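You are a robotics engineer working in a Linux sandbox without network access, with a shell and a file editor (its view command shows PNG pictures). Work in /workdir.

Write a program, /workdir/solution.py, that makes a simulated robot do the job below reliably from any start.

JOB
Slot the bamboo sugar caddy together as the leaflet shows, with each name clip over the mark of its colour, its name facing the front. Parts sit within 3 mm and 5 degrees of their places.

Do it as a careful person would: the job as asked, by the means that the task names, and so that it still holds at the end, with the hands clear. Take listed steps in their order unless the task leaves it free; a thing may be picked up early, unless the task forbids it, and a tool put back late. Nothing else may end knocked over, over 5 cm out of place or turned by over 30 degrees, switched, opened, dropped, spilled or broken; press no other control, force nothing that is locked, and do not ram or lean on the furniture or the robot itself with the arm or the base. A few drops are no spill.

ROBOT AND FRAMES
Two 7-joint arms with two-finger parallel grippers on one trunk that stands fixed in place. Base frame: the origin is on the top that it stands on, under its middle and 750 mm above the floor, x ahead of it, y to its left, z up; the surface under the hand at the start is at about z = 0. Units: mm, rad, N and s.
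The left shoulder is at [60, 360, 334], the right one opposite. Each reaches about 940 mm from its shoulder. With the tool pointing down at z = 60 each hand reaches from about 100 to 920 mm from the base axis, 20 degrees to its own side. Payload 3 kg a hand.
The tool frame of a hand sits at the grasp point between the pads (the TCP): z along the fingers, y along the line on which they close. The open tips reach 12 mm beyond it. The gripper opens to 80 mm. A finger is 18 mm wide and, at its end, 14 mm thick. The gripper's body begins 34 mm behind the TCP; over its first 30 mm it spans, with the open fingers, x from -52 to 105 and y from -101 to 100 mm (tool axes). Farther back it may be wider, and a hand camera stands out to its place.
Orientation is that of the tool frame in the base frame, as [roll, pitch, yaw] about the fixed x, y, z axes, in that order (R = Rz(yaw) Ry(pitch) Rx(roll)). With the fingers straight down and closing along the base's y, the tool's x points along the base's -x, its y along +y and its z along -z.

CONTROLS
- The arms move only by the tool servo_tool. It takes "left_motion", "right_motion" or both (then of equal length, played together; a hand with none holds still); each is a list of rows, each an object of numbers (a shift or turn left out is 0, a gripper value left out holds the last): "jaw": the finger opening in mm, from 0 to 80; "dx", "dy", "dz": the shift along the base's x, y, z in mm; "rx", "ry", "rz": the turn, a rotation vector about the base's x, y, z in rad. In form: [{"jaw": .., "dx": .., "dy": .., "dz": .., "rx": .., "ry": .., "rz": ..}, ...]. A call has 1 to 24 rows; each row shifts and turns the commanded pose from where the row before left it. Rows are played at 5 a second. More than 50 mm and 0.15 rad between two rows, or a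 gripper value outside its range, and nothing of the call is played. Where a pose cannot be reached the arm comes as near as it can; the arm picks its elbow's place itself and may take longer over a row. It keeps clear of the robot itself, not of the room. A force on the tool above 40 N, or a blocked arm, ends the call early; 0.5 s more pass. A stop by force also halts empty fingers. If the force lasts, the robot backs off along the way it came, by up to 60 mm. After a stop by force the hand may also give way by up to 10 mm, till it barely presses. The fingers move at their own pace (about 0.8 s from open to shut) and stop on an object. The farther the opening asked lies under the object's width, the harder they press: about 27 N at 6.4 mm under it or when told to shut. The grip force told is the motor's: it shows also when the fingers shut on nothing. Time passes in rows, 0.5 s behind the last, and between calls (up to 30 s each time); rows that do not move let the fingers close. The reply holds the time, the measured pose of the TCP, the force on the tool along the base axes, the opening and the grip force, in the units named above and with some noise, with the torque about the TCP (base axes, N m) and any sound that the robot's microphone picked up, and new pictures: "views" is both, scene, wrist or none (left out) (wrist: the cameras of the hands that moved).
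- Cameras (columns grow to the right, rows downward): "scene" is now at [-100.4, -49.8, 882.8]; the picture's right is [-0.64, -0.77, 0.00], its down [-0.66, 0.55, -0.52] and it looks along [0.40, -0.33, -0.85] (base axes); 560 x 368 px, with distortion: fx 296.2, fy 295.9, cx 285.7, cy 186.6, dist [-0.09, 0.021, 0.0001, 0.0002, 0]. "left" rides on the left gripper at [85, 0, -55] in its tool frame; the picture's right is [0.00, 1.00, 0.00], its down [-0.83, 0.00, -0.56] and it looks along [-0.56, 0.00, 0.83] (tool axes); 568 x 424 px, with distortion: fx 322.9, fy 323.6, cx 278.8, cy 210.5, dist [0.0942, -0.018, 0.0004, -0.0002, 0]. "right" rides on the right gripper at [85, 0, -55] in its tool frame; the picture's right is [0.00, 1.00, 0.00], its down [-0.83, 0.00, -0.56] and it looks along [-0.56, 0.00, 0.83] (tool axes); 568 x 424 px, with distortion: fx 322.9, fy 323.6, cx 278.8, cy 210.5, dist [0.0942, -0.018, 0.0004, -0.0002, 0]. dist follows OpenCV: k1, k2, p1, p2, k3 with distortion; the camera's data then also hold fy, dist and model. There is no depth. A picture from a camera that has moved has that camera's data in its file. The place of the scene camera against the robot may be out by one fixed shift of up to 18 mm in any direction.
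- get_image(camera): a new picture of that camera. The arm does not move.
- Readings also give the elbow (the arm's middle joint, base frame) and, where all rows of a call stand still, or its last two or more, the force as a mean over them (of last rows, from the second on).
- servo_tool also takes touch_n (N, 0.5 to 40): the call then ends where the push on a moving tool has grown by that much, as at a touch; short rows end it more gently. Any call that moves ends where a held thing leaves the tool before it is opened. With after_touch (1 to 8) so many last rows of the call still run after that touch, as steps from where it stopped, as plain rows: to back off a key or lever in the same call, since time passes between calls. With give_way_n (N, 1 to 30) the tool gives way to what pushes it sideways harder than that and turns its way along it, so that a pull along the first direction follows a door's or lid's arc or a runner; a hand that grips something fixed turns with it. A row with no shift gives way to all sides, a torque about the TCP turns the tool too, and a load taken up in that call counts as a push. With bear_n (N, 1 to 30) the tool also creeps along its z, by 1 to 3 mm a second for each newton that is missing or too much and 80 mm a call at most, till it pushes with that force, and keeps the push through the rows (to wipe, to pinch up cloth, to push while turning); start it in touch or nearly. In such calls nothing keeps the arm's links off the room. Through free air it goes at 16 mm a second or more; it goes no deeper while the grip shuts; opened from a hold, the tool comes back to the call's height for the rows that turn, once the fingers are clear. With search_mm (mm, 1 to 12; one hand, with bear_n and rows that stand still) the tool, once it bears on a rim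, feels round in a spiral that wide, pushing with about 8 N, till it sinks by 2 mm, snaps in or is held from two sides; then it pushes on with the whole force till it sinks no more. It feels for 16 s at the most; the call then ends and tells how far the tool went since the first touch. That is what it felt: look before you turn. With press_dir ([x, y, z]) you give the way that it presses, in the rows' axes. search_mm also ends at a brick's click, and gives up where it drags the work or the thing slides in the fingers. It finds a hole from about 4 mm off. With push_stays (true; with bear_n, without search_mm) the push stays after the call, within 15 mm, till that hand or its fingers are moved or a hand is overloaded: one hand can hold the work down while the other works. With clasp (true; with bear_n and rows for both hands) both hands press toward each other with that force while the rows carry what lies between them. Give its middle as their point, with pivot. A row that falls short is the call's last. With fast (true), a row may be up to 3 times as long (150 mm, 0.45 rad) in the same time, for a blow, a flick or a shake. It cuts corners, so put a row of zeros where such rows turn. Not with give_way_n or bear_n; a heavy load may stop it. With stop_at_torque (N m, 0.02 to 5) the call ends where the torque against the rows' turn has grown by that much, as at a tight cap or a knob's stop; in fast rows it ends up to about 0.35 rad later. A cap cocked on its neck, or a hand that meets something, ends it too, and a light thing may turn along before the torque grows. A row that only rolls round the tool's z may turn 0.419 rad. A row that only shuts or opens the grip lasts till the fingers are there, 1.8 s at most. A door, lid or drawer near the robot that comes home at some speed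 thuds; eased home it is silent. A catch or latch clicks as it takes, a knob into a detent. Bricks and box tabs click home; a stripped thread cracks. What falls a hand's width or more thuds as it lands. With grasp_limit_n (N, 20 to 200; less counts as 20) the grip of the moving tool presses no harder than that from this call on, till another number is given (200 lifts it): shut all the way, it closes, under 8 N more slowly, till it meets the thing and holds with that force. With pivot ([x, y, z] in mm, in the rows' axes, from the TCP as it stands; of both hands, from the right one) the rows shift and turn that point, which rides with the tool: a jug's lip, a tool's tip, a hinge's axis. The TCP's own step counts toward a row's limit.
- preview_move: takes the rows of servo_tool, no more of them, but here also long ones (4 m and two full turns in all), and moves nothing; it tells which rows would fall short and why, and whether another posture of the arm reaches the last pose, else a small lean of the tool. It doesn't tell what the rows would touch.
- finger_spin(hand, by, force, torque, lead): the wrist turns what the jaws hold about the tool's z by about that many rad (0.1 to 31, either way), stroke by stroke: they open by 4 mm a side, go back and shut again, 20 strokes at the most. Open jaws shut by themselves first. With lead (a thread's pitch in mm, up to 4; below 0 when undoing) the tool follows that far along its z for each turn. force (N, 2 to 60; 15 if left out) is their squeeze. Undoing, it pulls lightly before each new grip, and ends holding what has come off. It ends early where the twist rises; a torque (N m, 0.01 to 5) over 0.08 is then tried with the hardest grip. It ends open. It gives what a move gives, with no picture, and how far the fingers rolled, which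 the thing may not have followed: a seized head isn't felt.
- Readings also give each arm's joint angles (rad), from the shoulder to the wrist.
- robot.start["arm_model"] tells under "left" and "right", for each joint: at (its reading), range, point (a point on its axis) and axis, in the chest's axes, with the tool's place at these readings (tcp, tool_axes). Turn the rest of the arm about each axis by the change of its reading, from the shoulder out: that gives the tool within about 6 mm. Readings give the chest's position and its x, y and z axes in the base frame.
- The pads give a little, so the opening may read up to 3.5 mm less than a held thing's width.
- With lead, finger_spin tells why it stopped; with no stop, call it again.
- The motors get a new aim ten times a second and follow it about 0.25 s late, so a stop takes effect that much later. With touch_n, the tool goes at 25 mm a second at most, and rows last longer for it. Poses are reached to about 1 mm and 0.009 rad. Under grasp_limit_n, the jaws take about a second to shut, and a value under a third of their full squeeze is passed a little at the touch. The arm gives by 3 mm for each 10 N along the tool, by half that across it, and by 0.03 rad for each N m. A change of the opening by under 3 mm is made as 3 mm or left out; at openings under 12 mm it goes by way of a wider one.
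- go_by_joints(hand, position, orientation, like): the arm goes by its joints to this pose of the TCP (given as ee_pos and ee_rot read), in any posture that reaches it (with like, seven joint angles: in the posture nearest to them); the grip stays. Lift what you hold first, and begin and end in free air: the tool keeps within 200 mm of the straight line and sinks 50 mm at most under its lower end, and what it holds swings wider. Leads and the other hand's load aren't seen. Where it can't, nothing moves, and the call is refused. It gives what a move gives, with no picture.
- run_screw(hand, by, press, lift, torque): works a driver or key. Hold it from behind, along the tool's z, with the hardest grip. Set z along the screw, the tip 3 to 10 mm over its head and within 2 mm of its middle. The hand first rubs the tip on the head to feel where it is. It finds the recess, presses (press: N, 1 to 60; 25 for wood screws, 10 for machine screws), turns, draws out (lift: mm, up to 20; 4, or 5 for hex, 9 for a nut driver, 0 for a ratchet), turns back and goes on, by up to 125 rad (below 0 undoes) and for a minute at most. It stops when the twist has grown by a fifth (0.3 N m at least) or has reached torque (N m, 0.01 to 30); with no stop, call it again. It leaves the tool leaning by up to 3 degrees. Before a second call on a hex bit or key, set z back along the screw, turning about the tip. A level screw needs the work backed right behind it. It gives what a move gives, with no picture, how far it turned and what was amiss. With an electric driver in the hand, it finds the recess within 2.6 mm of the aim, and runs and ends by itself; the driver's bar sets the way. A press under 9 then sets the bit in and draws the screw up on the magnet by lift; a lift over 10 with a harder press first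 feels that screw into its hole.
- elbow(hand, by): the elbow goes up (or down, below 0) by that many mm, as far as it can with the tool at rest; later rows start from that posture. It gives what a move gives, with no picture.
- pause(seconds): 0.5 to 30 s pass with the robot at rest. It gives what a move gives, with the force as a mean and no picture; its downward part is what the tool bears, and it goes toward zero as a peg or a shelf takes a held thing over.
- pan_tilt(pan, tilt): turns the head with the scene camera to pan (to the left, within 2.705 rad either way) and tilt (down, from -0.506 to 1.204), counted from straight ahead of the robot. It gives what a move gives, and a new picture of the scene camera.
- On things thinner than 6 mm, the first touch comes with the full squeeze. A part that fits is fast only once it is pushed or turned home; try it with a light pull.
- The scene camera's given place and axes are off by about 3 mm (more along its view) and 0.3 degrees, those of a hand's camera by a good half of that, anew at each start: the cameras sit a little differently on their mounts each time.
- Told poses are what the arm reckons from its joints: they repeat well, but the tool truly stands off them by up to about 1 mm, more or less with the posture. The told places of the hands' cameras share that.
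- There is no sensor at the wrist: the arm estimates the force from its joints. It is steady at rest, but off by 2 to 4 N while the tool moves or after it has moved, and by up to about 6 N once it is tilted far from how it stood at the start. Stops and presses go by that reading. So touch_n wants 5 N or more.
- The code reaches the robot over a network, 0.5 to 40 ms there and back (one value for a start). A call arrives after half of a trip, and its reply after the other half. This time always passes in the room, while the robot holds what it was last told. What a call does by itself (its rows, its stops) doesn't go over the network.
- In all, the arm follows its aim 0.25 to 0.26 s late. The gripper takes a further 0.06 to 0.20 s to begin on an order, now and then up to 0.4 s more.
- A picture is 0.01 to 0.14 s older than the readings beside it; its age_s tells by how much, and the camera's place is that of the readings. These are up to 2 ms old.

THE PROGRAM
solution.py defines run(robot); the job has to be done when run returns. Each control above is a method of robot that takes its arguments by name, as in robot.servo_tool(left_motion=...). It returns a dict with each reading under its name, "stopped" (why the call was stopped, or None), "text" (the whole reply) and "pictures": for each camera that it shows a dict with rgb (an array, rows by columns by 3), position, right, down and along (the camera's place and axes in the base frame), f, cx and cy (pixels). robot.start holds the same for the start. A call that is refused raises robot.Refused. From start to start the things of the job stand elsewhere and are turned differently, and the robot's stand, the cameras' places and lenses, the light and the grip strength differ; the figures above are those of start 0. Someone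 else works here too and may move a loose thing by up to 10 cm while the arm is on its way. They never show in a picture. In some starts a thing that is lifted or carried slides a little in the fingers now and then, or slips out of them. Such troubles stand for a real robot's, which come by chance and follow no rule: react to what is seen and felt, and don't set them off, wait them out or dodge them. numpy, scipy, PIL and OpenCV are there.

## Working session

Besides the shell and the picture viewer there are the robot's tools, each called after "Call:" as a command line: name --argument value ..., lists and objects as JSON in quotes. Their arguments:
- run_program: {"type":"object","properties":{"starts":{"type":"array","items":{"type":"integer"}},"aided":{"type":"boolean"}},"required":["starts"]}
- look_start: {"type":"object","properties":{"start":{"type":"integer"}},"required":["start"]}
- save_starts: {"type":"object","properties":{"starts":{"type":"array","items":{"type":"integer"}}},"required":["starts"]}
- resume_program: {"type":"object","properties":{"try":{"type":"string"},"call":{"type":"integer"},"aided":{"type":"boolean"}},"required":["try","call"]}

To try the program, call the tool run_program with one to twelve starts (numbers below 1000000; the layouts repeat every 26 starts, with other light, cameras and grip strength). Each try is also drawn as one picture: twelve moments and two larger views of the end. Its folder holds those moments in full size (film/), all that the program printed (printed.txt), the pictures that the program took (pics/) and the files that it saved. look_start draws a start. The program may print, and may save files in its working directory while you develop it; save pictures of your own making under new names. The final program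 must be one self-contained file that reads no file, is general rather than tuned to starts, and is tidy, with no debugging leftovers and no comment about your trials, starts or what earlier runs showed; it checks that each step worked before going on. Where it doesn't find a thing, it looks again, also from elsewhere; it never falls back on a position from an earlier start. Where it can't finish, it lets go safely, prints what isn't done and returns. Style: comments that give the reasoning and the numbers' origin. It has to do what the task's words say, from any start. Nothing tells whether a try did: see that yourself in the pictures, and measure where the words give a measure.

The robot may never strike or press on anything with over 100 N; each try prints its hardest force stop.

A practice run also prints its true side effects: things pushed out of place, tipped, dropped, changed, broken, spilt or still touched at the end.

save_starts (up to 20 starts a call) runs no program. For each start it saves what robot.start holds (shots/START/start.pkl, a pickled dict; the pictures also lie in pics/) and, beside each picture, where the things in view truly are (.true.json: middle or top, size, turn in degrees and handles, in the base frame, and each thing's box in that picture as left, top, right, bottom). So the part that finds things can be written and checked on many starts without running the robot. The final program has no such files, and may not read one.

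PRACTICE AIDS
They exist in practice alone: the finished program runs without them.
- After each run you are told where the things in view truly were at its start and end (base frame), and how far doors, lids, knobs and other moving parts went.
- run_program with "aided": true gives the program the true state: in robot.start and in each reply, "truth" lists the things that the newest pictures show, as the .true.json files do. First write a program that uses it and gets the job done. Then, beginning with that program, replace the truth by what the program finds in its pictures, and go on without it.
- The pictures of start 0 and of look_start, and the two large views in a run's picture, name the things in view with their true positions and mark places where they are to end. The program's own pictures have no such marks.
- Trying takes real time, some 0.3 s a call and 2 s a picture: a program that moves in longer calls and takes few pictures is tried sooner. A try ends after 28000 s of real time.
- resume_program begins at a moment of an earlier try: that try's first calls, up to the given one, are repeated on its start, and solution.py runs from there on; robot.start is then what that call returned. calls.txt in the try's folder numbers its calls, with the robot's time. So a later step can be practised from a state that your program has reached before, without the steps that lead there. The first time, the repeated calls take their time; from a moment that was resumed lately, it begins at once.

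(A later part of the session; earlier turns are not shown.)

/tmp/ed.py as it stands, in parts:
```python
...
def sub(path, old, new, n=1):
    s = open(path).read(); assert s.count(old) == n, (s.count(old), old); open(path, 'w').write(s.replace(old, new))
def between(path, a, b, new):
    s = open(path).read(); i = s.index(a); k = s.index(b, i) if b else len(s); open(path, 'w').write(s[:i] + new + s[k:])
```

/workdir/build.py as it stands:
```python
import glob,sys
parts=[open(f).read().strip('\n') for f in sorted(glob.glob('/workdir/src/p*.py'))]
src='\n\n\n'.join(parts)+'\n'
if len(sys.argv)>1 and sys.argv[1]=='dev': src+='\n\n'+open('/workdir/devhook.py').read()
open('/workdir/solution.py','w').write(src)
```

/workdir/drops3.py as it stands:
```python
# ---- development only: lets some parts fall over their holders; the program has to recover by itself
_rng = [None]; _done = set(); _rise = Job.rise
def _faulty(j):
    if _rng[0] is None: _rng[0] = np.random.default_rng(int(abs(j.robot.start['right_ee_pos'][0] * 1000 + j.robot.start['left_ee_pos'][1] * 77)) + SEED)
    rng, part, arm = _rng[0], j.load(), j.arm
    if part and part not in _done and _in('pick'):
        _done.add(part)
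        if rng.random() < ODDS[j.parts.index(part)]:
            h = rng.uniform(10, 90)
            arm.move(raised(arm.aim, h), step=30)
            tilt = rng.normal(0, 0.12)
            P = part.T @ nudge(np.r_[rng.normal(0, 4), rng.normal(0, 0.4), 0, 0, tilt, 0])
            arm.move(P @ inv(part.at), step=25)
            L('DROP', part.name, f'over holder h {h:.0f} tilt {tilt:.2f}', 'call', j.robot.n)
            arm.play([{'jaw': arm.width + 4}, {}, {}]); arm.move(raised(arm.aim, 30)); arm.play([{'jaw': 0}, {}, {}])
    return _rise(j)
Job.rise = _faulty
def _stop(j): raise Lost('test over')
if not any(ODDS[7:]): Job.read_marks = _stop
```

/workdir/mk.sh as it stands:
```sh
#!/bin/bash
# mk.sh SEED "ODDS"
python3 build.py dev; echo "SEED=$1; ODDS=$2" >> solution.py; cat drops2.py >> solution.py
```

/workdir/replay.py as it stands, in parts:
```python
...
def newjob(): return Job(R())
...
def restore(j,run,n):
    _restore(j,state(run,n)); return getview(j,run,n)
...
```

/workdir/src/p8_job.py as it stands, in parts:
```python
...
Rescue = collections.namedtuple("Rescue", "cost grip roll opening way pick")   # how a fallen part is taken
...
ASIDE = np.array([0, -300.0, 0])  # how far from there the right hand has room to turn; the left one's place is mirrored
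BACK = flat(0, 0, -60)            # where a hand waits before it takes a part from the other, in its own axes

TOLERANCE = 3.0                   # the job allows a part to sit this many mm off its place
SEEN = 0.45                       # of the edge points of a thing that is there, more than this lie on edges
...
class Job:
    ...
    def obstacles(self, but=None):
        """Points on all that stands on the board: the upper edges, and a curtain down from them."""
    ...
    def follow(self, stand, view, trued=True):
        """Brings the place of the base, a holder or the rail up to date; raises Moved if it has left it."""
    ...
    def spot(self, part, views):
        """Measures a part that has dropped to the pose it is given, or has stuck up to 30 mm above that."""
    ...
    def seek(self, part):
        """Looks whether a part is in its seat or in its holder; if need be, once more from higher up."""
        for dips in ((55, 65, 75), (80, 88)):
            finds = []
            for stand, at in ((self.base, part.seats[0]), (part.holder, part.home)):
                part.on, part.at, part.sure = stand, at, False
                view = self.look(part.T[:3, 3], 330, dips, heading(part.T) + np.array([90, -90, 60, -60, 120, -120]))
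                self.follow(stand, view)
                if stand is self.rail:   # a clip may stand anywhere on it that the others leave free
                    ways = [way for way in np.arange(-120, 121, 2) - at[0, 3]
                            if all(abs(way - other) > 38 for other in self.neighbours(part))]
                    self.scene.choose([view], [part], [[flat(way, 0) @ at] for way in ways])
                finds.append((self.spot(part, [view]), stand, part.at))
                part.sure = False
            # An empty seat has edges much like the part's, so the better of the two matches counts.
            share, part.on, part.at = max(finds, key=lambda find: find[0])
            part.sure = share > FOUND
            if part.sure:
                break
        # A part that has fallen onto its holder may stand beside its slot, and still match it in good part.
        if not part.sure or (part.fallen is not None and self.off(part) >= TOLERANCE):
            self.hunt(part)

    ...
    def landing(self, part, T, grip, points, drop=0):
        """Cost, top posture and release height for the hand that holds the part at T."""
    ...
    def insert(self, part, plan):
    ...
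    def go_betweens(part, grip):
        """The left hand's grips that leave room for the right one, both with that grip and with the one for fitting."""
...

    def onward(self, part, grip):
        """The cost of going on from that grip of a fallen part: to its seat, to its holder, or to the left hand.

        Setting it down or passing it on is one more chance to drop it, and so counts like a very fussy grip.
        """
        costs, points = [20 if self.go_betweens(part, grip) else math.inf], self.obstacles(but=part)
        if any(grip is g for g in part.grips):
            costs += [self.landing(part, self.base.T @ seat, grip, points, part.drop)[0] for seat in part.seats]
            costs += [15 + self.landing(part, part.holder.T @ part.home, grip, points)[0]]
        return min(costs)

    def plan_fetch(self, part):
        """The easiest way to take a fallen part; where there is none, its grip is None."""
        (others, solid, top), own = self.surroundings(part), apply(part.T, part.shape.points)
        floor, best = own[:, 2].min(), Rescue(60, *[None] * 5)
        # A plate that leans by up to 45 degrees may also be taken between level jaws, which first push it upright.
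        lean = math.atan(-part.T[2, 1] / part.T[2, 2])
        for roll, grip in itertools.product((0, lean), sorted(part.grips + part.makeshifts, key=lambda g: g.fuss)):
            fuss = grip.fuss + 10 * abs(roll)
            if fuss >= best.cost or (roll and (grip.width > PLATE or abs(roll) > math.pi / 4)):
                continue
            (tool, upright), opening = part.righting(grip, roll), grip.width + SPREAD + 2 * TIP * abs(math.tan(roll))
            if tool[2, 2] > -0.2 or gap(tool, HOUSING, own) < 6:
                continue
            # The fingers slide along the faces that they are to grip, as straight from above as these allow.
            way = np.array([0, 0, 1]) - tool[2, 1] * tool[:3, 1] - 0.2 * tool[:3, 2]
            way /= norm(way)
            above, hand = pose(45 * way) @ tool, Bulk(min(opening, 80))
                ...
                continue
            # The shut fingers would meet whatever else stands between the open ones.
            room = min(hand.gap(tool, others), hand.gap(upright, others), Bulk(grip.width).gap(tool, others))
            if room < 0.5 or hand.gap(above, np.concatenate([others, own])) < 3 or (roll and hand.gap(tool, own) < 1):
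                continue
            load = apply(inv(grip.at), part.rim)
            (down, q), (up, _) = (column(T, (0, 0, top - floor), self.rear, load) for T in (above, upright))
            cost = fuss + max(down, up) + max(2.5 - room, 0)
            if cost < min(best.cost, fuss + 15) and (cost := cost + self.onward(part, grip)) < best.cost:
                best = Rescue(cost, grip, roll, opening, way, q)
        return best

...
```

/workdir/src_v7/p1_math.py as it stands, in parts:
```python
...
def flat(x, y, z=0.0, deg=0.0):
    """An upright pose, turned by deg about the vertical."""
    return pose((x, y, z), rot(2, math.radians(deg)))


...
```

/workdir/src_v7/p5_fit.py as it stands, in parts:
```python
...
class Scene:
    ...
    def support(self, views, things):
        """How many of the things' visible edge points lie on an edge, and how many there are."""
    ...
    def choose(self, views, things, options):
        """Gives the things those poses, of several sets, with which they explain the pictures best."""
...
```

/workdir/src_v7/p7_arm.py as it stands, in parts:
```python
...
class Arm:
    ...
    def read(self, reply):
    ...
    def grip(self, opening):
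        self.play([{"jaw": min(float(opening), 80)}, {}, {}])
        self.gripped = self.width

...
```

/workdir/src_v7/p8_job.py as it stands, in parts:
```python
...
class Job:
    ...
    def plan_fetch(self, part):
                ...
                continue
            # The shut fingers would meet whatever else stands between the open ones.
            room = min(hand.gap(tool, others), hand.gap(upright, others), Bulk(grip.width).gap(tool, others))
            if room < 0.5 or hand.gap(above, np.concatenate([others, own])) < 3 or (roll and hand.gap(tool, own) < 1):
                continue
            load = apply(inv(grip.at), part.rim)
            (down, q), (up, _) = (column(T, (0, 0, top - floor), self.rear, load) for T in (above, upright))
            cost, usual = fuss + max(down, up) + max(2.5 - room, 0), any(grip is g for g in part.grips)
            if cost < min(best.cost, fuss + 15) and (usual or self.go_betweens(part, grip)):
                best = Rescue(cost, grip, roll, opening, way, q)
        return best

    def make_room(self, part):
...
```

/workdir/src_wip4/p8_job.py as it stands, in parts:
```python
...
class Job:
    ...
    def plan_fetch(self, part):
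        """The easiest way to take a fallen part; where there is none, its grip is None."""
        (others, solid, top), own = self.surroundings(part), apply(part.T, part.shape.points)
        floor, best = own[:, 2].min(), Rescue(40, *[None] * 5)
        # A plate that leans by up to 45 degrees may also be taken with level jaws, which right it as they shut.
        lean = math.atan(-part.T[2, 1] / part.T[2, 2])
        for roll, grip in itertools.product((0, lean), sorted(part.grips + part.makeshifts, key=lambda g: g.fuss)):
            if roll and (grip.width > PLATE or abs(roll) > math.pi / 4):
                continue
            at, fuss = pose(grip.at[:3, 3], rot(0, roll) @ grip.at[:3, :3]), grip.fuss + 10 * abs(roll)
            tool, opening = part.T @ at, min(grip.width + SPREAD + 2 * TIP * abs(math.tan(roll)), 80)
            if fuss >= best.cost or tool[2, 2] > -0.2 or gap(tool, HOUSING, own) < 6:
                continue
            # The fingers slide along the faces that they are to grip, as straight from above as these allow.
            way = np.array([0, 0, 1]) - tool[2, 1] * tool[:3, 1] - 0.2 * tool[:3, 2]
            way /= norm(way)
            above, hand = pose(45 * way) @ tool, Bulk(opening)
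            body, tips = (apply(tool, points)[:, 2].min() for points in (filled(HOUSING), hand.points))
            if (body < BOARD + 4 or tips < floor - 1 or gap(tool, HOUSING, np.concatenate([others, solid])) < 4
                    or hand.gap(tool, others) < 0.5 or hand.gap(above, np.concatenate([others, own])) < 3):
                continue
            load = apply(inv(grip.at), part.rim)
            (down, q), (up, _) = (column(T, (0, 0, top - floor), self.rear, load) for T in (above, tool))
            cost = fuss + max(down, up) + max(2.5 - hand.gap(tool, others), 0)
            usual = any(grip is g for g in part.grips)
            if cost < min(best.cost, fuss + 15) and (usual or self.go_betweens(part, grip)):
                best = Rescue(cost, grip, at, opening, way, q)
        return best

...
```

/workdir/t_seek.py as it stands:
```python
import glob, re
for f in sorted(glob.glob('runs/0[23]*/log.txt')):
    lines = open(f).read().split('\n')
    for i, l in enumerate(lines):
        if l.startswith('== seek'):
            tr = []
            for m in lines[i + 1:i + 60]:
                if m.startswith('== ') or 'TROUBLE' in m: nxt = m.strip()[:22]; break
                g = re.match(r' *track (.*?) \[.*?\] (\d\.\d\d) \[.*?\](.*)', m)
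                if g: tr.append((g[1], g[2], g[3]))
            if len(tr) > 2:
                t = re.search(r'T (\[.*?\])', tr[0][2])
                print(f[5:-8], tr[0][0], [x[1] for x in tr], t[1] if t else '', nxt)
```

```bash
cd /workdir && sed -e 's/len(tr) > 2/len(tr) == 2 or (len(tr) > 2 and "clip" in tr[0][0])/' -e 's/0\[23\]\*/0[123]*/' t_seek.py > t_seek2.py && python3 t_seek2.py | tail -70 | cut -c1-110
```

```text
019_start11 name clip ['0.33', '0.41', '0.67'] [181.8 -27.7 -37.1] == plan name clip cost
019_start11 name clip ['0.35', '0.45'] [70.7 42.9 -26.7] == plan name clip cost
019_start11 name clip ['0.39', '0.40', '0.73'] [68.9 42.9 -26.4] == plan name clip cost
020_start19 fin 1 ['0.79', '0.12'] [0.2 0.1 1. ] == plan fin 2 cost 1.9
020_start19 fin 2 ['0.09', '0.84'] [6.4 57.9 -23.7] == plan fin 2 cost 1.8
020_start19 fin 2 ['0.79', '0.10'] [0. -0.6 0.9] == plan fin 3 cost 4.1
020_start19 fin 3 ['0.72', '0.08'] [1. -0.1 1. ] == plan high cross wal
020_start19 high cross wall ['0.25', '0.77'] [-113.5 226.4 -35.9] == plan high cross wal
020_start19 middle cross wall ['0.78', '0.40'] [-1.1 -0.6 0.9] == plan low cross wall
020_start19 low cross wall ['0.17', '0.82'] [113.5 417.4 -39.7] == plan low cross wall
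020_start19 low cross wall ['0.86', '0.26'] [0. -0.7 0.5] == plan header sign co
020_start19 header sign ['0.29', '0.91'] [45.3 246.2 -111.7] == plan header sign co
020_start19 header sign ['0.92', '0.31'] [-0.6 -0.4 -0.1] == plan name clip cost
020_start19 name clip ['0.86', '0.38'] [-0.5 0.1 0. ] == plan name clip cost
020_start19 name clip ['0.75', '0.46'] [-0.7 -0.4 -0.2] == seek
020_start19 name clip ['0.47', '0.86'] [52.3 -0.5 -42.5] == plan name clip cost
020_start19 name clip ['0.82', '0.46'] [-0.1 -0.7 0.1] == plan name clip cost
020_start19 name clip ['0.42', '0.81'] [56.3 -0.1 0. ] == plan name clip cost
020_start19 name clip ['0.88', '0.41'] [-0.8 -1. -0.1] == inspect
020_start29 fin 1 ['0.75', '0.11'] [-0.1 0. 0.7] == plan fin 2 cost 2.3
020_start29 fin 2 ['0.17', '0.79'] [-2. 59.4 -19.1] == plan fin 2 cost 2.2
020_start29 fin 2 ['0.75', '0.09'] [-0.9 0.2 0.4] == plan fin 3 cost 1.8
020_start29 fin 3 ['0.73', '0.09'] [-0.5 0.3 0.5] == plan high cross wal
020_start29 high cross wall ['0.27', '0.82'] [289.3 5. -37.4] == plan high cross wal
020_start29 middle cross wall ['0.71', '0.41'] [-0.9 0.3 0.9] == plan low cross wall
020_start29 low cross wall ['0.14', '0.85'] [289.7 -60.5 -43. ] == plan low cross wall
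020_start29 low cross wall ['0.75', '0.25'] [0.5 0.3 0.4] == plan header sign co
020_start29 header sign ['0.31', '0.91'] [289.8 -156.2 -111.9] == plan header sign co
020_start29 header sign ['0.86', '0.33'] [-0.3 0.2 0.2] == plan name clip cost
020_start29 name clip ['0.43', '0.77'] [-25.2 -82.2 -25.9] == plan name clip cost
020_start29 name clip ['0.82', '0.37'] [-0.1 0.7 -0.3] == plan name clip cost
020_start29 name clip ['0.83', '0.41'] [0. 0.4 0.2] == seek
020_start29 name clip ['0.39', '0.71'] [-56.2 -0.2 -36.7] == plan name clip cost
020_start29 name clip ['0.72', '0.45'] [0.2 0.4 0.2] == plan name clip cost
020_start29 name clip ['0.80', '0.38'] [0.1 0.1 -0.1] == inspect
021_start63 high cross wall ['0.27', '0.10']  TROUBLE the caddy base
021_start71 low cross wall ['0.58', '0.24']  == plan low cross wall
024_start76 high cross wall ['0.23', '0.55']  == plan high cross wal
024_start81 low cross wall ['0.12', '0.79']  == plan low cross wall
025_start89 name clip ['0.39', '0.76']  == plan name clip cost
025_start97 fin 1 ['0.11', '0.81']  == plan fin 1 cost 0.4
025_start97 fin 1 ['0.11', '0.81']  == plan fin 1 cost 1.1
025_start97 fin 3 ['0.11', '0.83']  == plan fin 3 cost 4.5
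026_start35 fin 1 ['0.16', '0.83']  == plan fin 1 cost 2.8
028_start29 high cross wall ['0.29', '0.53'] [288.9 8.7 -39.2] == plan high cross wal
028_start29 high cross wall ['0.27', '0.53'] [289.2 7.3 -35.5] == plan high cross wal
028_start33 fin 1 ['0.09', '0.79'] [4.4 -262.4 -27.3] == plan fin 1 cost 1.8
029_start77 low cross wall ['0.17', '0.83']  == plan low cross wall
031_start27 fin 2 ['0.75', '0.08'] [0.3 -0.4 0.7] == plan fin 3 cost 0.8
031_start27 low cross wall ['0.83', '0.23'] [0.8 0. 0.2] == plan header sign co
031_start30 header sign ['0.68', '0.30'] [-0.3 0.8 0.3] == let_go
032_start37 fin 1 ['0.55', '0.13'] [-0.1 4. 6.7] == hunt
032_start37 fin 3 ['0.10', '0.79'] [-4. 57.8 -17.6] == plan fin 3 cost 13.
032_start37 header sign ['0.89', '0.31'] [0.3 -0.1 0.5] == let_go
032_start41 header sign ['0.27', '0.58'] [275.4 -153.6 -98.8] == hunt
035_start40 fin 2 ['0.80', '0.09'] [-0.2 0.1 0.7] == plan fin 3 cost 0.1
038_start159 fin 1 ['0.11', '0.78'] [10.8 -262. -14.1] == hunt
038_start169 high cross wall ['0.25', '0.73'] [288.3 3.6 -36.4] == hunt
038_start169 header sign ['0.31', '0.92'] [291.7 -156. -111.4] == hunt
038_start171 high cross wall ['0.22', '0.81'] [291.6 3.7 -35.2] == hunt
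038_start171 middle cross wall ['0.23', '0.78'] [289.7 5.3 -11.2] == hunt
038_start171 low cross wall ['0.16', '0.81'] [290.1 -62.6 -10.5] == hunt
038_start176 fin 1 ['0.12', '0.81'] [5.5 -262.5 3.8] == hunt
038_start176 high cross wall ['0.24', '0.58'] [287.6 6.7 -35.3] == hunt
038_start177 high cross wall ['0.31', '0.86'] [289.2 3.8 -35.3] == hunt
038_start177 header sign ['0.27', '0.92'] [289. -155.9 -112. ] == hunt
```

```bash
cd /workdir && cat > /tmp/e3.py <<'EOF'
import sys; sys.path.insert(0, '/tmp')
from ed import sub, between
P = 'src/p8_job.py'
between(P, '    def onward(self', '    def plan_fetch', '''    def onward(self, part, grip):
        """The cost of taking a part with one of its usual grips to its seat or else, as a detour, to its holder."""
        points = self.obstacles(but=part)
        costs = [self.landing(part, self.base.T @ seat, grip, points, part.drop)[0] for seat in part.seats]
        return min(*costs, DETOUR + self.landing(part, part.holder.T @ part.home, grip, points)[0])

''')
sub(P, 'Rescue(60, *[None] * 5)', 'Rescue(40 + DETOUR, *[None] * 5)')
sub(P, '''            fuss = grip.fuss + 10 * abs(roll)
''', '''            usual = any(grip is g for g in part.grips)
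            fuss = grip.fuss + 10 * abs(roll) + (0 if usual else DETOUR)
''')
sub(P, '''            if cost < min(best.cost, fuss + 15) and (cost := cost + self.onward(part, grip)) < best.cost:
                best = Rescue(cost, grip, roll, opening, way, q)
''', '''            if cost < min(best.cost, fuss + 15) and (usual or self.go_betweens(part, grip)):
                cost += self.onward(part, grip) if usual else 0
                best = min(best, Rescue(cost, grip, roll, opening, way, q), key=lambda r: r.cost)
''')
sub(P, '''BACK = flat(0, 0, -60)            # where a hand waits before it takes a part from the other, in its own axes
''', '''BACK = flat(0, 0, -60)            # where a hand waits before it takes a part from the other, in its own axes
DETOUR = 15                       # the cost of a change of grip, which is one more chance to drop the part
''')
sub(P, '''        """Looks whether a part is in its seat or in its holder; if need be, once more from higher up."""
''', '''        """Looks whether a part is in its seat or in its holder; if need be, once more from higher up.

        From high up a plate is edge on and much like the one under it, so the first picture goes on counting.
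        """
        views = {self.base: [], part.holder: []}
''')
sub(P, '''                self.follow(stand, view)
                if stand is self.rail: ''', '''                self.follow(stand, view)
                views[stand].append(view)
                if stand is self.rail: ''')
sub(P, '''self.scene.choose([view], [part], [[flat(way, 0) @ at] for way in ways])
                finds.append((self.spot(part, [view]), stand, part.at))''', '''self.scene.choose(views[stand], [part], [[flat(way, 0) @ at] for way in ways])
                finds.append((self.spot(part, views[stand]), stand, part.at))''')
EOF
python3 /tmp/e3.py; awk 'length>120' src/p8_job.py
cat > t_sign.py <<'EOF'
from replay import *
j = newjob(); run = '038_start171'
v = [restore(j, run, n) for n in (93, 95)]
p = j.sign; p.on, p.at = j.base, p.seats[0]
print('pooled', j.spot(p, v), [j.scene.support([x], [p]) for x in v])
EOF
python3 t_sign.py
python3 t_fetch2.py 038_start171:0 038_start176:1 038_start177:0 038_start177:1 038_start169:0 2>&1 | tail -12
```

```text
pooled 0.42265129896989734 [(np.float64(44.6681376505659), 193), (np.float64(95.65209360744002), 138)]
038_start171    HUNT high cross wall 0.81 [222.3 -121.7 63. ] tilt 0 T [0 | now [ 222. -122.   63.] base-rel [-86. 291.  55.]
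     5.0 21.7 15 [-72.   0.  92.] [ 0.53 -0.   -0.85] 0 22s
038_start176    HUNT high cross wall 0.76 [246. -124.7 62.7] tilt 4 T [-1 | now [ 246. -125.   63.] base-rel [-88. 289.  54.]
     5.0 14.9 15 [29.  0. 97.] [-0.53  0.   -0.85] 0 19s
038_start177    HUNT high cross wall 0.81 [235.3 -164.7 62.8] tilt 0 T [- | now [ 235. -165.   63.] base-rel [-85. 289.  55.]
     5.0 13.0 15 [-29.   0.  97.] [ 0.53 -0.   -0.85] 0 13s
038_start177    HUNT header sign 0.71 [394.7 -167.8 39.2] tilt 0 T [-0.2  | now [ 395. -168.   39.] base-rel [ 74. 290.  31.]
     5.0 12.5 15 [30.  0. 51.] [-0.53  0.   -0.85] 0 12s
038_start169    HUNT high cross wall 0.71 [208.6 -214.5 62.8] tilt 0 T [- | now [ 209. -214.   63.] base-rel [-86. 290.  54.]
     5.0 11.3 15 [-29.   0.  97.] [ 0.53 -0.   -0.85] 0 10s
```

```bash
cd /workdir && cat > t_slide.py <<'EOF'
import glob, re
for f in sorted(glob.glob('runs/0[123]*/log.txt')):
    txt = open(f).read()
    if 'DROP' in txt or '_start' not in f: continue
    lines = txt.split('\n'); out = []; plan = ''
    for i, l in enumerate(lines):
        if l.startswith('== plan') and 'cost' in l: plan = re.sub(r'cost.*?short', 's', l[8:])[:55]
        if l.startswith('== seek'): plan = 'seek'
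        g = re.match(r' *track (.*?) \[(.*?)\] (\d\.\d\d) \[(.*?)\](.*)', l)
        if g and plan != 'seek' and 'off' not in g[5]:
            v = [float(x) for x in g[2].split()]
            if abs(v[2]) > 3.5 or abs(v[4]) > 3: out.append(f'   slid {g[1]} dz {v[2]} ry {v[4]} | {plan}')
        if 'TROUBLE it has slipped' in l or 'TROUBLE it slips' in l: out.append('   ' + l.strip()[8:22] + ' | ' + plan)
    if out: print(f[5:-8]); print('\n'.join(out[:6]))
EOF
python3 t_slide.py | tail -90
```

```text
016_start33
   slid high cross wall dz 4.6 ry 1.5 | high cross wall s 0 [29. 0. 92.] lean 24 w 5.0 2.6s
   slid high cross wall dz -4.6 ry -1.5 | high cross wall s 0 [29. 0. 92.] lean 24 w 5.0 2.6s
   slid low cross wall dz -10.0 ry -0.1 | low cross wall s 28 [0. 0. 42.] lean 0 w 5.0 2.1s
   it slips from  | low cross wall s 28 [0. 0. 42.] lean 0 w 5.0 2.1s
016_start36
   slid fin 3 dz -11.4 ry -0.1 | fin 3 s 0 [0. 0. 67.] lean 16 w 5.0 0.2s
   it slips from  | fin 3 s 0 [0. 0. 67.] lean 16 w 5.0 0.2s
017_start19
   slid fin 2 dz -10.5 ry 0.4 | fin 2 s 0 [0. 0. 67.] lean 8 w 5.0 0.3s
   it slips from  | fin 3 s 0 [0. 0. 67.] lean 32 w 5.0 0.3s
018_start49
   slid low cross wall dz -15.2 ry -1.0 | low cross wall s 28 [0. 0. 42.] lean 0 w 5.0 2.9s
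   it slips from  | low cross wall s 28 [0. 0. 42.] lean 0 w 5.0 2.9s
018_start51
   slid header sign dz 6.4 ry -0.8 | header sign s 0 [30. 0. 51.] lean 32 w 5.0 2.6s
   slid header sign dz -7.6 ry 1.0 | header sign s 0 [30. 0. 51.] lean 32 w 5.0 2.6s
021_start52
   slid high cross wall dz -3.9 ry -7.4 | high cross wall s 8 [29. 0. 97.] lean 32 w 5.0 2.5s
021_start54
   slid fin 1 dz -11.3 ry 0.0 | fin 1 s 0 [0. 0. 67.] lean 24 w 5.0 0.2s
   it slips from  | fin 1 s 0 [0. 0. 67.] lean 24 w 5.0 0.2s
021_start58
   slid high cross wall dz -16.2 ry 0.4 | high cross wall s 0 [29. 0. 92.] lean 24 w 5.0 2.3s
   it slips from  | high cross wall s 0 [29. 0. 92.] lean 24 w 5.0 2.3s
   it slips from  | header sign s 0 [30. 0. 44.] lean 24 w 5.0 1.6s
021_start61
   slid header sign dz 6.5 ry -2.1 | header sign s 0 [30. 0. 44.] lean 24 w 5.0 1.8s
   slid header sign dz -9.7 ry 0.3 | header sign s 0 [30. 0. 44.] lean 24 w 5.0 1.8s
   it slips from  | header sign s 0 [30. 0. 44.] lean 24 w 5.0 1.8s
   slid header sign dz -8.3 ry 0.2 | header sign s 0 [30. 0. 44.] lean 24 w 5.0 1.8s
   it slips from  | header sign s 0 [30. 0. 44.] lean 24 w 5.0 1.8s
   slid header sign dz -13.0 ry 0.6 | header sign s 0 [30. 0. 44.] lean 24 w 5.0 1.6s
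021_start62
   slid name clip dz -26.0 ry -7.9 | name clip s 10 [0. 0. -3.] lean -16 w 11.5 0.6s
   it slips from  | name clip s 10 [0. 0. -3.] lean -16 w 11.5 0.6s
021_start63
   it has slipped | high cross wall s 26 [-0.5 0.1 92.9] lean 24 w 0.0 0.1s
023_start65
   slid high cross wall dz -2.5 ry -4.3 | high cross wall s 8 [29. 0. 97.] lean 32 w 5.0 2.2s
023_start66
   it slips from  | name clip s 0 [0. 0. -3.] lean 0 w 11.5 0.2s
023_start68
   it slips from  | middle cross wall s 28 [0. 0. 67.] lean 8 w 5.0 1.4s
023_start69
   it slips from  | fin 2 s 0 [0. 0. 67.] lean 8 w 5.0 0.1s
   it slips from  | middle cross wall s 28 [0. 0. 67.] lean 16 w 5.0 1.3s
023_start70
   slid name clip dz -7.1 ry -1.8 | name clip s 0 [0. 0. -3.] lean 0 w 11.5 0.2s
023_start73
   it slips from  | middle cross wall s 16 [29. 0. 67.] lean 24 w 5.0 3.9s
   it slips from  | middle cross wall s 16 [29. 0. 67.] lean 24 w 5.0 4.0s
   slid middle cross wall dz 7.4 ry -3.3 | middle cross wall s 16 [29. 0. 67.] lean 24 w 5.0 5.2s
   slid name clip dz -5.0 ry 0.3 | name clip s 0 [0. 0. 1.] lean 0 w 11.5 0.6s
023_start76
   it slips from  | header sign s 0 [30. 0. 51.] lean 32 w 5.0 3.1s
024_start63
   it has slipped | middle cross wall s 30 [0. 0. 67.] lean 24 w 5.0 1.8s
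024_start76
   it slips from  | high cross wall s 8 [29. 0. 97.] lean 32 w 5.0 4.9s
024_start81
   it slips from  | low cross wall s 28 [0. 0. 42.] lean -8 w 5.0 2.9s
025_start77
   it has slipped | high cross wall s 8 [29. 0. 97.] lean 32 w 5.0 4.5s
025_start89
   it slips from  | name clip s 10 [0. 0. 1.] lean 32 w 11.5 2.0s
025_start97
   it slips from  | fin 1 s 0 [0. 0. 67.] lean 0 w 5.0 0.1s
   it slips from  | fin 1 s 0 [0. 0. 67.] lean 8 w 5.0 0.1s
   it slips from  | fin 3 s 0 [0. 0. 67.] lean 32 w 5.0 0.4s
029_start63
   it has slipped | fin 2 s 0 [0. 0. 67.] lean 32 w 5.0 0.3s
029_start77
   it slips from  | low cross wall s 28 [0. 0. 42.] lean 0 w 5.0 1.7s
```

```bash
cd /workdir && ls pics | head -40; ls *.png *.md *.txt 2>/dev/null | head -20; grep -n -i "leaflet" src/*.py
```

```text
ends034.png
m.png
m19.png
rt0.png
rt1.png
rt2.png
sc0.png
sc1.png
sc2.png
src/p0_head.py:1:"""Slots the bamboo sugar caddy together in the leaflet's order: the three fins, the high, the middle
src/p6_reach.py:168:        # The arm's own foot stands under the shoulder, and the leaflet in line with it.
src/p8_job.py:925:        # The leaflet's order. Each plate slots over those before it, so the job ends with one that fails.
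```

```bash
cd /workdir && cat src/p0_head.py; ls runs | head -8; ls /tmp/*.png /tmp/*.jpg 2>/dev/null | head; find . -iname "*leaf*" | head
```

```text
"""Slots the bamboo sugar caddy together in the leaflet's order: the three fins, the high, the middle
and the low cross wall, the header sign, and the four name clips, each over the mark of its colour.

Every thing is known as a rigid shape. It is found, and followed from then on, by laying that shape's
edges on the edges in the hand cameras' pictures. The right arm does the work; the left one lends its
camera, which shows from the side how a part hangs in the right hand. Each part is measured before it
is gripped, after it is lifted, over its slots and after it is let go, and a step that fails is redone.
A part that slips out of the fingers is looked for and picked up as it lies; if that grip does not suit
its seat, the left hand holds it while the right one takes it anew.

Lengths are in mm, and a pose is a 4 x 4 matrix.
"""

import collections
import contextlib
import itertools
import math

import cv2
import numpy as np
from numpy.linalg import inv, norm
from scipy.spatial.transform import Rotation

002_start1
004_start2
005_start12
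006_start12
007_start12
008_start12
009_start12
010_start0
```

```bash
cd /workdir && ls runs/002_start1 runs/004_start2 | head -30; ls runs/002_start1/pics runs/004_start2/pics | grep -v json | head -40; ls -d runs/00[013]* old* 2>/dev/null
```

```text
runs/002_start1:
pics

runs/004_start2:
a0.pkl
a0.png
a1.pkl
a1.png
a2.pkl
a2.png
a3.pkl
a3.png
a4.pkl
a4.png
a5.pkl
a5.png
calls.txt
film
film.png
pics
printed.txt
solution.py
runs/002_start1/pics:
000_left.png
000_right.png
000_scene.png

runs/004_start2/pics:
000_left.png
000_right.png
000_scene.png
002_right.png
005_right.png
007_right.png
009_right.png
012_right.png
014_right.png
```

```bash
cd /workdir && ./mk.sh 7 "[.2,.2,.2,.4,.4,.5,.8,0,0,0,0]"; cat >> solution.py <<'EOF'
_d2, _r2 = _done, _rng
EOF
python3 - <<'EOF'
s = open('/workdir/drops3.py').read().replace('_rng', '_rng3').replace('_done', '_done3').replace('_faulty', '_faulty3').replace('ODDS[j.parts.index(part)]', '[0,0,0,.5,.2,.2,.2,0,0,0,0][j.parts.index(part)]')
open('/workdir/solution.py', 'a').write(s)
EOF
python3 -c "import ast;ast.parse(open('solution.py').read())"
```

```text
(no output)
```

Call:
run_program --starts '[171,161,173,174,178,180]' --aided true

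```text
start 171: the program crashed; ended at 66 s after 28 calls; force stops 0; side effects: fin2 is still touched; picture: runs/039_start171/film.png
truly, at the start (base frame, mm): caddy base middle [310.0, -412.0, 84.0], turned 90.0 degrees; stepped fin middle [322.0, -747.0, 71.0], turned -180.0 degrees; stepped fin middle [322.0, -682.0, 71.0], turned -180.0 degrees; stepped fin middle [321.0, -617.0, 71.0], turned -180.0 degrees; low cross wall middle [453.0, -121.0, 38.0], turned 90.0 degrees; middle cross wall middle [303.0, -122.0, 51.0], turned 90.0 degrees; high cross wall middle [223.0, -123.0, 63.0], turned 90.0 degrees; header sign middle [383.0, -122.0, 40.0], turned 90.0 degrees; name clip middle [475.0, -396.0, 39.0], turned 90.0 degrees; name clip middle [476.0, -536.0, 39.0], turned 90.0 degrees; name clip middle [475.0, -326.0, 39.0], turned 90.0 degrees; name clip middle [476.0, -466.0, 39.0], turned 90.0 degrees; clip rail middle [475.0, -431.0, 28.0], turned 90.0 degrees; long grey board middle [340.0, -412.0, 4.0], turned 90.0 degrees; fin holder middle [322.0, -682.0, 17.0], turned 90.0 degrees; wall holder middle [338.0, -122.0, 17.0], turned 90.0 degrees
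truly, at the end (base frame, mm): caddy base middle [310.0, -412.0, 84.0], turned 90.0 degrees; stepped fin middle [322.0, -747.0, 71.0], turned -180.0 degrees; stepped fin middle [322.0, -682.0, 71.0], turned -180.0 degrees; stepped fin middle [321.0, -617.0, 98.0], turned -180.0 degrees; low cross wall middle [453.0, -121.0, 38.0], turned 90.0 degrees; middle cross wall middle [303.0, -122.0, 51.0], turned 90.0 degrees; high cross wall middle [223.0, -123.0, 63.0], turned 90.0 degrees; header sign middle [383.0, -122.0, 40.0], turned 90.0 degrees; name clip middle [475.0, -396.0, 39.0], turned 90.0 degrees; name clip middle [476.0, -536.0, 39.0], turned 90.0 degrees; name clip middle [475.0, -326.0, 39.0], turned 90.0 degrees; name clip middle [476.0, -466.0, 39.0], turned 90.0 degrees; fin holder middle [322.0, -682.0, 17.0], turned 90.0 degrees; long grey board middle [340.0, -412.0, 4.0], turned 90.0 degrees; clip rail middle [475.0, -431.0, 28.0], turned 90.0 degrees; leaflet middle [-8.0, -695.0, 133.0], turned 82.0 degrees
calls 28 t 65.7 cpu 30
Traceback (most recent call last):
  File "solution.py", line 1976, in run
    try: _run(_R(robot))
         ~~~~^^^^^^^^^^^
  File "solution.py", line 1857, in run
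    job.work()
    ~~~~~~~~^^
  File "solution.py", line 1841, in work
    self.insist(self.fit_in, part)
    ~~~~~~~~~~~^^^^^^^^^^^^^^^^^^^
  File "solution.py", line 1779, in insist
    return step(*arguments)
  File "solution.py", line 1808, in fit_in
    self.pick(part, plan)
    ~~~~~~~~~^^^^^^^^^^^^
  File "solution.py", line 1467, in pick
    return self.rise()
           ~~~~~~~~~^^
  File "solution.py", line 2012, in _faulty3
    if _rng3[0] is None: _rng3[0] = np.random.default_rng3(int(abs(j.robot.start['right_ee_pos'][0] * 1000 + j.robot.start['left_ee_pos'][1] * 77)) + SEED)
                                    ^^^^^^^^^^^^^^^^^^^^^^
AttributeError: module 'numpy.random' has no attribute 'default_rng3'. Did you mean: 'default_rng'?

start 161: the program crashed; ended at 68 s after 28 calls; force stops 0; side effects: fin2 is still touched; picture: runs/039_start161/film.png
truly, at the start (base frame, mm): caddy base middle [368.0, -471.0, 84.0], turned 87.0 degrees; stepped fin middle [363.0, -806.0, 71.0], turned 177.0 degrees; stepped fin middle [366.0, -741.0, 71.0], turned 177.0 degrees; stepped fin middle [369.0, -676.0, 71.0], turned 177.0 degrees; low cross wall middle [527.0, -188.0, 38.0], turned 87.0 degrees; middle cross wall middle [377.0, -181.0, 51.0], turned 87.0 degrees; high cross wall middle [297.0, -177.0, 63.0], turned 87.0 degrees; header sign middle [457.0, -185.0, 40.0], turned 87.0 degrees; name clip middle [534.0, -464.0, 39.0], turned 87.0 degrees; name clip middle [527.0, -603.0, 39.0], turned 87.0 degrees; name clip middle [537.0, -394.0, 39.0], turned 87.0 degrees; name clip middle [531.0, -534.0, 39.0], turned 87.0 degrees; long grey board middle [398.0, -472.0, 4.0], turned 87.0 degrees; wall holder middle [412.0, -183.0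, 17.0], turned 87.0 degrees; clip rail middle [532.0, -499.0, 28.0], turned 87.0 degrees; fin holder middle [366.0, -741.0, 17.0], turned 87.0 degrees
truly, at the end (base frame, mm): caddy base middle [368.0, -471.0, 84.0], turned 87.0 degrees; stepped fin middle [363.0, -806.0, 71.0], turned 177.0 degrees; stepped fin middle [366.0, -741.0, 71.0], turned 177.0 degrees; stepped fin middle [368.0, -677.0, 99.0], turned 177.0 degrees; low cross wall middle [527.0, -188.0, 38.0], turned 87.0 degrees; middle cross wall middle [377.0, -181.0, 51.0], turned 87.0 degrees; high cross wall middle [297.0, -177.0, 63.0], turned 87.0 degrees; header sign middle [457.0, -185.0, 40.0], turned 87.0 degrees; name clip middle [534.0, -464.0, 39.0], turned 87.0 degrees; name clip middle [527.0, -603.0, 39.0], turned 87.0 degrees; name clip middle [537.0, -394.0, 39.0], turned 87.0 degrees; name clip middle [531.0, -534.0, 39.0], turned 87.0 degrees; fin holder middle [366.0, -741.0, 17.0], turned 87.0 degrees; long grey board middle [398.0, -472.0, 4.0], turned 87.0 degrees; clip rail middle [532.0, -499.0, 28.0], turned 87.0 degrees; leaflet middle [49.0, -717.0, 133.0], turned 78.0 degrees
calls 28 t 67.8 cpu 31
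Traceback (most recent call last):
  File "solution.py", line 1976, in run
    try: _run(_R(robot))
         ~~~~^^^^^^^^^^^
  File "solution.py", line 1857, in run
    job.work()
    ~~~~~~~~^^
  File "solution.py", line 1841, in work
    self.insist(self.fit_in, part)
    ~~~~~~~~~~~^^^^^^^^^^^^^^^^^^^
  File "solution.py", line 1779, in insist
    return step(*arguments)
  File "solution.py", line 1808, in fit_in
    self.pick(part, plan)
    ~~~~~~~~~^^^^^^^^^^^^
  File "solution.py", line 1467, in pick
    return self.rise()
           ~~~~~~~~~^^
  File "solution.py", line 2012, in _faulty3
    if _rng3[0] is None: _rng3[0] = np.random.default_rng3(int(abs(j.robot.start['right_ee_pos'][0] * 1000 + j.robot.start['left_ee_pos'][1] * 77)) + SEED)
                                    ^^^^^^^^^^^^^^^^^^^^^^
AttributeError: module 'numpy.random' has no attribute 'default_rng3'. Did you mean: 'default_rng'?

start 173: the program crashed; ended at 68 s after 28 calls; force stops 0; side effects: fin2 is still touched; picture: runs/039_start173/film.png
truly, at the start (base frame, mm): caddy base middle [373.0, -495.0, 84.0], turned 91.0 degrees; stepped fin middle [386.0, -765.0, 71.0], turned -179.0 degrees; stepped fin middle [385.0, -700.0, 71.0], turned -179.0 degrees; low cross wall middle [516.0, -204.0, 38.0], turned 91.0 degrees; middle cross wall middle [366.0, -205.0, 51.0], turned 91.0 degrees; high cross wall middle [286.0, -206.0, 63.0], turned 91.0 degrees; header sign middle [446.0, -205.0, 40.0], turned 91.0 degrees; name clip middle [538.0, -479.0, 39.0], turned 91.0 degrees; name clip middle [540.0, -619.0, 39.0], turned 91.0 degrees; name clip middle [538.0, -409.0, 39.0], turned 91.0 degrees; name clip middle [539.0, -549.0, 39.0], turned 91.0 degrees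; clip rail middle [539.0, -514.0, 28.0], turned 91.0 degrees; long grey board middle [403.0, -495.0, 4.0], turned 91.0 degrees; wall holder middle [401.0, -205.0, 17.0], turned 91.0 degrees; fin holder middle [386.0, -765.0, 17.0], turned 91.0 degrees
truly, at the end (base frame, mm): caddy base middle [373.0, -495.0, 84.0], turned 91.0 degrees; stepped fin middle [387.0, -830.0, 71.0], turned -179.0 degrees; stepped fin middle [386.0, -765.0, 71.0], turned -179.0 degrees; stepped fin middle [385.0, -701.0, 98.0], turned -180.0 degrees; low cross wall middle [516.0, -204.0, 38.0], turned 91.0 degrees; middle cross wall middle [366.0, -205.0, 51.0], turned 91.0 degrees; high cross wall middle [286.0, -206.0, 63.0], turned 91.0 degrees; header sign middle [446.0, -205.0, 40.0], turned 91.0 degrees; name clip middle [538.0, -479.0, 39.0], turned 91.0 degrees; name clip middle [540.0, -619.0, 39.0], turned 91.0 degrees; name clip middle [538.0, -409.0, 39.0], turned 91.0 degrees; name clip middle [539.0, -549.0, 39.0], turned 91.0 degrees; fin holder middle [386.0, -765.0, 17.0], turned 91.0 degrees; long grey board middle [403.0, -495.0, 4.0], turned 91.0 degrees; clip rail middle [539.0, -514.0, 28.0], turned 91.0 degrees; leaflet middle [68.0, -687.0, 133.0], turned 96.0 degrees
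calls 28 t 67.7 cpu 32
Traceback (most recent call last):
  File "solution.py", line 1976, in run
    try: _run(_R(robot))
         ~~~~^^^^^^^^^^^
  File "solution.py", line 1857, in run
    job.work()
    ~~~~~~~~^^
  File "solution.py", line 1841, in work
    self.insist(self.fit_in, part)
    ~~~~~~~~~~~^^^^^^^^^^^^^^^^^^^
  File "solution.py", line 1779, in insist
    return step(*arguments)
  File "solution.py", line 1808, in fit_in
    self.pick(part, plan)
    ~~~~~~~~~^^^^^^^^^^^^
  File "solution.py", line 1467, in pick
    return self.rise()
           ~~~~~~~~~^^
  File "solution.py", line 2012, in _faulty3
    if _rng3[0] is None: _rng3[0] = np.random.default_rng3(int(abs(j.robot.start['right_ee_pos'][0] * 1000 + j.robot.start['left_ee_pos'][1] * 77)) + SEED)
                                    ^^^^^^^^^^^^^^^^^^^^^^
AttributeError: module 'numpy.random' has no attribute 'default_rng3'. Did you mean: 'default_rng'?

start 174: the program crashed; ended at 66 s after 28 calls; force stops 0; side effects: fin2 is still touched; picture: runs/039_start174/film.png
truly, at the start (base frame, mm): caddy base middle [326.0, -486.0, 84.0], turned 90.0 degrees; stepped fin middle [337.0, -821.0, 71.0], turned -180.0 degrees; stepped fin middle [337.0, -756.0, 71.0], turned -180.0 degrees; stepped fin middle [336.0, -691.0, 71.0], turned -180.0 degrees; low cross wall middle [469.0, -195.0, 38.0], turned 90.0 degrees; middle cross wall middle [319.0, -196.0, 51.0], turned 90.0 degrees; high cross wall middle [239.0, -196.0, 63.0], turned 90.0 degrees; header sign middle [399.0, -196.0, 40.0], turned 90.0 degrees; name clip middle [490.0, -470.0, 39.0], turned 90.0 degrees; name clip middle [491.0, -610.0, 39.0], turned 90.0 degrees; name clip middle [490.0, -400.0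, 39.0], turned 90.0 degrees; name clip middle [491.0, -540.0, 39.0], turned 90.0 degrees; long grey board middle [356.0, -486.0, 4.0], turned 90.0 degrees; clip rail middle [491.0, -505.0, 28.0], turned 90.0 degrees; fin holder middle [337.0, -756.0, 17.0], turned 90.0 degrees; wall holder middle [354.0, -196.0, 17.0], turned 90.0 degrees
truly, at the end (base frame, mm): caddy base middle [279.0, -495.0, 84.0], turned 89.0 degrees; stepped fin middle [337.0, -821.0, 71.0], turned -180.0 degrees; stepped fin middle [337.0, -756.0, 71.0], turned -180.0 degrees; stepped fin middle [336.0, -690.0, 98.0], turned -180.0 degrees; low cross wall middle [469.0, -195.0, 38.0], turned 90.0 degrees; middle cross wall middle [319.0, -196.0, 51.0], turned 90.0 degrees; high cross wall middle [239.0, -196.0, 63.0], turned 90.0 degrees; header sign middle [399.0, -196.0, 40.0], turned 90.0 degrees; name clip middle [490.0, -470.0, 39.0], turned 90.0 degrees; name clip middle [491.0, -610.0, 39.0], turned 90.0 degrees; name clip middle [490.0, -400.0, 39.0], turned 90.0 degrees; name clip middle [491.0, -540.0, 39.0], turned 90.0 degrees; fin holder middle [337.0, -756.0, 17.0], turned 90.0 degrees; long grey board middle [356.0, -486.0, 4.0], turned 90.0 degrees; clip rail middle [491.0, -505.0, 28.0], turned 90.0 degrees; leaflet middle [-21.0, -689.0, 133.0], turned 89.0 degrees
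calls 28 t 65.7 cpu 29
Traceback (most recent call last):
  File "solution.py", line 1976, in run
    try: _run(_R(robot))
         ~~~~^^^^^^^^^^^
  File "solution.py", line 1857, in run
    job.work()
    ~~~~~~~~^^
  File "solution.py", line 1841, in work
    self.insist(self.fit_in, part)
    ~~~~~~~~~~~^^^^^^^^^^^^^^^^^^^
  File "solution.py", line 1779, in insist
    return step(*arguments)
  File "solution.py", line 1808, in fit_in
    self.pick(part, plan)
    ~~~~~~~~~^^^^^^^^^^^^
  File "solution.py", line 1467, in pick
    return self.rise()
           ~~~~~~~~~^^
  File "solution.py", line 2012, in _faulty3
    if _rng3[0] is None: _rng3[0] = np.random.default_rng3(int(abs(j.robot.start['right_ee_pos'][0] * 1000 + j.robot.start['left_ee_pos'][1] * 77)) + SEED)
                                    ^^^^^^^^^^^^^^^^^^^^^^
AttributeError: module 'numpy.random' has no attribute 'default_rng3'. Did you mean: 'default_rng'?

start 178: the program crashed; ended at 67 s after 28 calls; force stops 0; side effects: fin2 is still touched; picture: runs/039_start178/film.png
truly, at the start (base frame, mm): caddy base middle [328.0, -429.0, 84.0], turned 89.0 degrees; stepped fin middle [332.0, -764.0, 71.0], turned 179.0 degrees; stepped fin middle [333.0, -699.0, 71.0], turned 179.0 degrees; stepped fin middle [334.0, -634.0, 71.0], turned 179.0 degrees; low cross wall middle [478.0, -142.0, 38.0], turned 89.0 degrees; middle cross wall middle [328.0, -139.0, 51.0], turned 89.0 degrees; high cross wall middle [248.0, -137.0, 63.0], turned 89.0 degrees; header sign middle [408.0, -140.0, 40.0], turned 89.0 degrees; name clip middle [493.0, -417.0, 39.0], turned 89.0 degrees; name clip middle [490.0, -557.0, 39.0], turned 89.0 degrees; name clip middle [494.0, -347.0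, 39.0], turned 89.0 degrees; name clip middle [492.0, -487.0, 39.0], turned 89.0 degrees; clip rail middle [492.0, -452.0, 28.0], turned 89.0 degrees; fin holder middle [333.0, -699.0, 17.0], turned 89.0 degrees; long grey board middle [358.0, -429.0, 4.0], turned 89.0 degrees; wall holder middle [363.0, -140.0, 17.0], turned 89.0 degrees
truly, at the end (base frame, mm): caddy base middle [328.0, -429.0, 84.0], turned 89.0 degrees; stepped fin middle [332.0, -764.0, 71.0], turned 179.0 degrees; stepped fin middle [333.0, -699.0, 71.0], turned 179.0 degrees; stepped fin middle [334.0, -634.0, 98.0], turned 179.0 degrees; low cross wall middle [478.0, -142.0, 38.0], turned 89.0 degrees; middle cross wall middle [328.0, -139.0, 51.0], turned 89.0 degrees; high cross wall middle [248.0, -137.0, 63.0], turned 89.0 degrees; header sign middle [408.0, -140.0, 40.0], turned 89.0 degrees; name clip middle [493.0, -417.0, 39.0], turned 89.0 degrees; name clip middle [490.0, -557.0, 39.0], turned 89.0 degrees; name clip middle [494.0, -347.0, 39.0], turned 89.0 degrees; name clip middle [492.0, -487.0, 39.0], turned 89.0 degrees; fin holder middle [333.0, -699.0, 17.0], turned 89.0 degrees; long grey board middle [358.0, -429.0, 4.0], turned 89.0 degrees; clip rail middle [492.0, -452.0, 28.0], turned 89.0 degrees; leaflet middle [11.0, -740.0, 133.0], turned 101.0 degrees
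calls 28 t 66.8 cpu 30
Traceback (most recent call last):
  File "solution.py", line 1976, in run
    try: _run(_R(robot))
         ~~~~^^^^^^^^^^^
  File "solution.py", line 1857, in run
    job.work()
    ~~~~~~~~^^
  File "solution.py", line 1841, in work
    self.insist(self.fit_in, part)
    ~~~~~~~~~~~^^^^^^^^^^^^^^^^^^^
  File "solution.py", line 1779, in insist
    return step(*arguments)
  File "solution.py", line 1808, in fit_in
    self.pick(part, plan)
    ~~~~~~~~~^^^^^^^^^^^^
  File "solution.py", line 1467, in pick
    return self.rise()
           ~~~~~~~~~^^
  File "solution.py", line 2012, in _faulty3
    if _rng3[0] is None: _rng3[0] = np.random.default_rng3(int(abs(j.robot.start['right_ee_pos'][0] * 1000 + j.robot.start['left_ee_pos'][1] * 77)) + SEED)
                                    ^^^^^^^^^^^^^^^^^^^^^^
AttributeError: module 'numpy.random' has no attribute 'default_rng3'. Did you mean: 'default_rng'?

start 180: the program crashed; ended at 66 s after 28 calls; force stops 0; side effects: fin2 is still touched; picture: runs/039_start180/film.png
truly, at the start (base frame, mm): caddy base middle [318.0, -420.0, 84.0], turned 90.0 degrees; stepped fin middle [328.0, -755.0, 71.0], turned -180.0 degrees; stepped fin middle [328.0, -690.0, 71.0], turned -180.0 degrees; stepped fin middle [328.0, -625.0, 71.0], turned -180.0 degrees; low cross wall middle [462.0, -130.0, 38.0], turned 90.0 degrees; middle cross wall middle [312.0, -130.0, 51.0], turned 90.0 degrees; high cross wall middle [232.0, -130.0, 63.0], turned 90.0 degrees; header sign middle [392.0, -130.0, 40.0], turned 90.0 degrees; name clip middle [483.0, -405.0, 39.0], turned 90.0 degrees; name clip middle [483.0, -545.0, 39.0], turned 90.0 degrees; name clip middle [482.0, -335.0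, 39.0], turned 90.0 degrees; name clip middle [483.0, -475.0, 39.0], turned 90.0 degrees; clip rail middle [483.0, -440.0, 28.0], turned 90.0 degrees; long grey board middle [348.0, -420.0, 4.0], turned 90.0 degrees; fin holder middle [328.0, -690.0, 17.0], turned 90.0 degrees; wall holder middle [347.0, -130.0, 17.0], turned 90.0 degrees
truly, at the end (base frame, mm): caddy base middle [318.0, -420.0, 84.0], turned 90.0 degrees; stepped fin middle [328.0, -755.0, 71.0], turned -180.0 degrees; stepped fin middle [328.0, -690.0, 71.0], turned -180.0 degrees; stepped fin middle [328.0, -625.0, 99.0], turned -180.0 degrees; low cross wall middle [462.0, -130.0, 38.0], turned 90.0 degrees; middle cross wall middle [312.0, -130.0, 51.0], turned 90.0 degrees; high cross wall middle [232.0, -130.0, 63.0], turned 90.0 degrees; header sign middle [392.0, -130.0, 40.0], turned 90.0 degrees; name clip middle [483.0, -405.0, 39.0], turned 90.0 degrees; name clip middle [483.0, -545.0, 39.0], turned 90.0 degrees; name clip middle [482.0, -335.0, 39.0], turned 90.0 degrees; name clip middle [483.0, -475.0, 39.0], turned 90.0 degrees; fin holder middle [328.0, -690.0, 17.0], turned 90.0 degrees; long grey board middle [348.0, -420.0, 4.0], turned 90.0 degrees; clip rail middle [483.0, -440.0, 28.0], turned 90.0 degrees; leaflet middle [18.0, -690.0, 133.0], turned 89.0 degrees
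calls 28 t 65.5 cpu 31
Traceback (most recent call last):
  File "solution.py", line 1976, in run
    try: _run(_R(robot))
         ~~~~^^^^^^^^^^^
  File "solution.py", line 1857, in run
    job.work()
    ~~~~~~~~^^
  File "solution.py", line 1841, in work
    self.insist(self.fit_in, part)
    ~~~~~~~~~~~^^^^^^^^^^^^^^^^^^^
  File "solution.py", line 1779, in insist
    return step(*arguments)
  File "solution.py", line 1808, in fit_in
    self.pick(part, plan)
    ~~~~~~~~~^^^^^^^^^^^^
  File "solution.py", line 1467, in pick
    return self.rise()
           ~~~~~~~~~^^
  File "solution.py", line 2012, in _faulty3
    if _rng3[0] is None: _rng3[0] = np.random.default_rng3(int(abs(j.robot.start['right_ee_pos'][0] * 1000 + j.robot.start['left_ee_pos'][1] * 77)) + SEED)
                                    ^^^^^^^^^^^^^^^^^^^^^^
AttributeError: module 'numpy.random' has no attribute 'default_rng3'. Did you mean: 'default_rng'?
```

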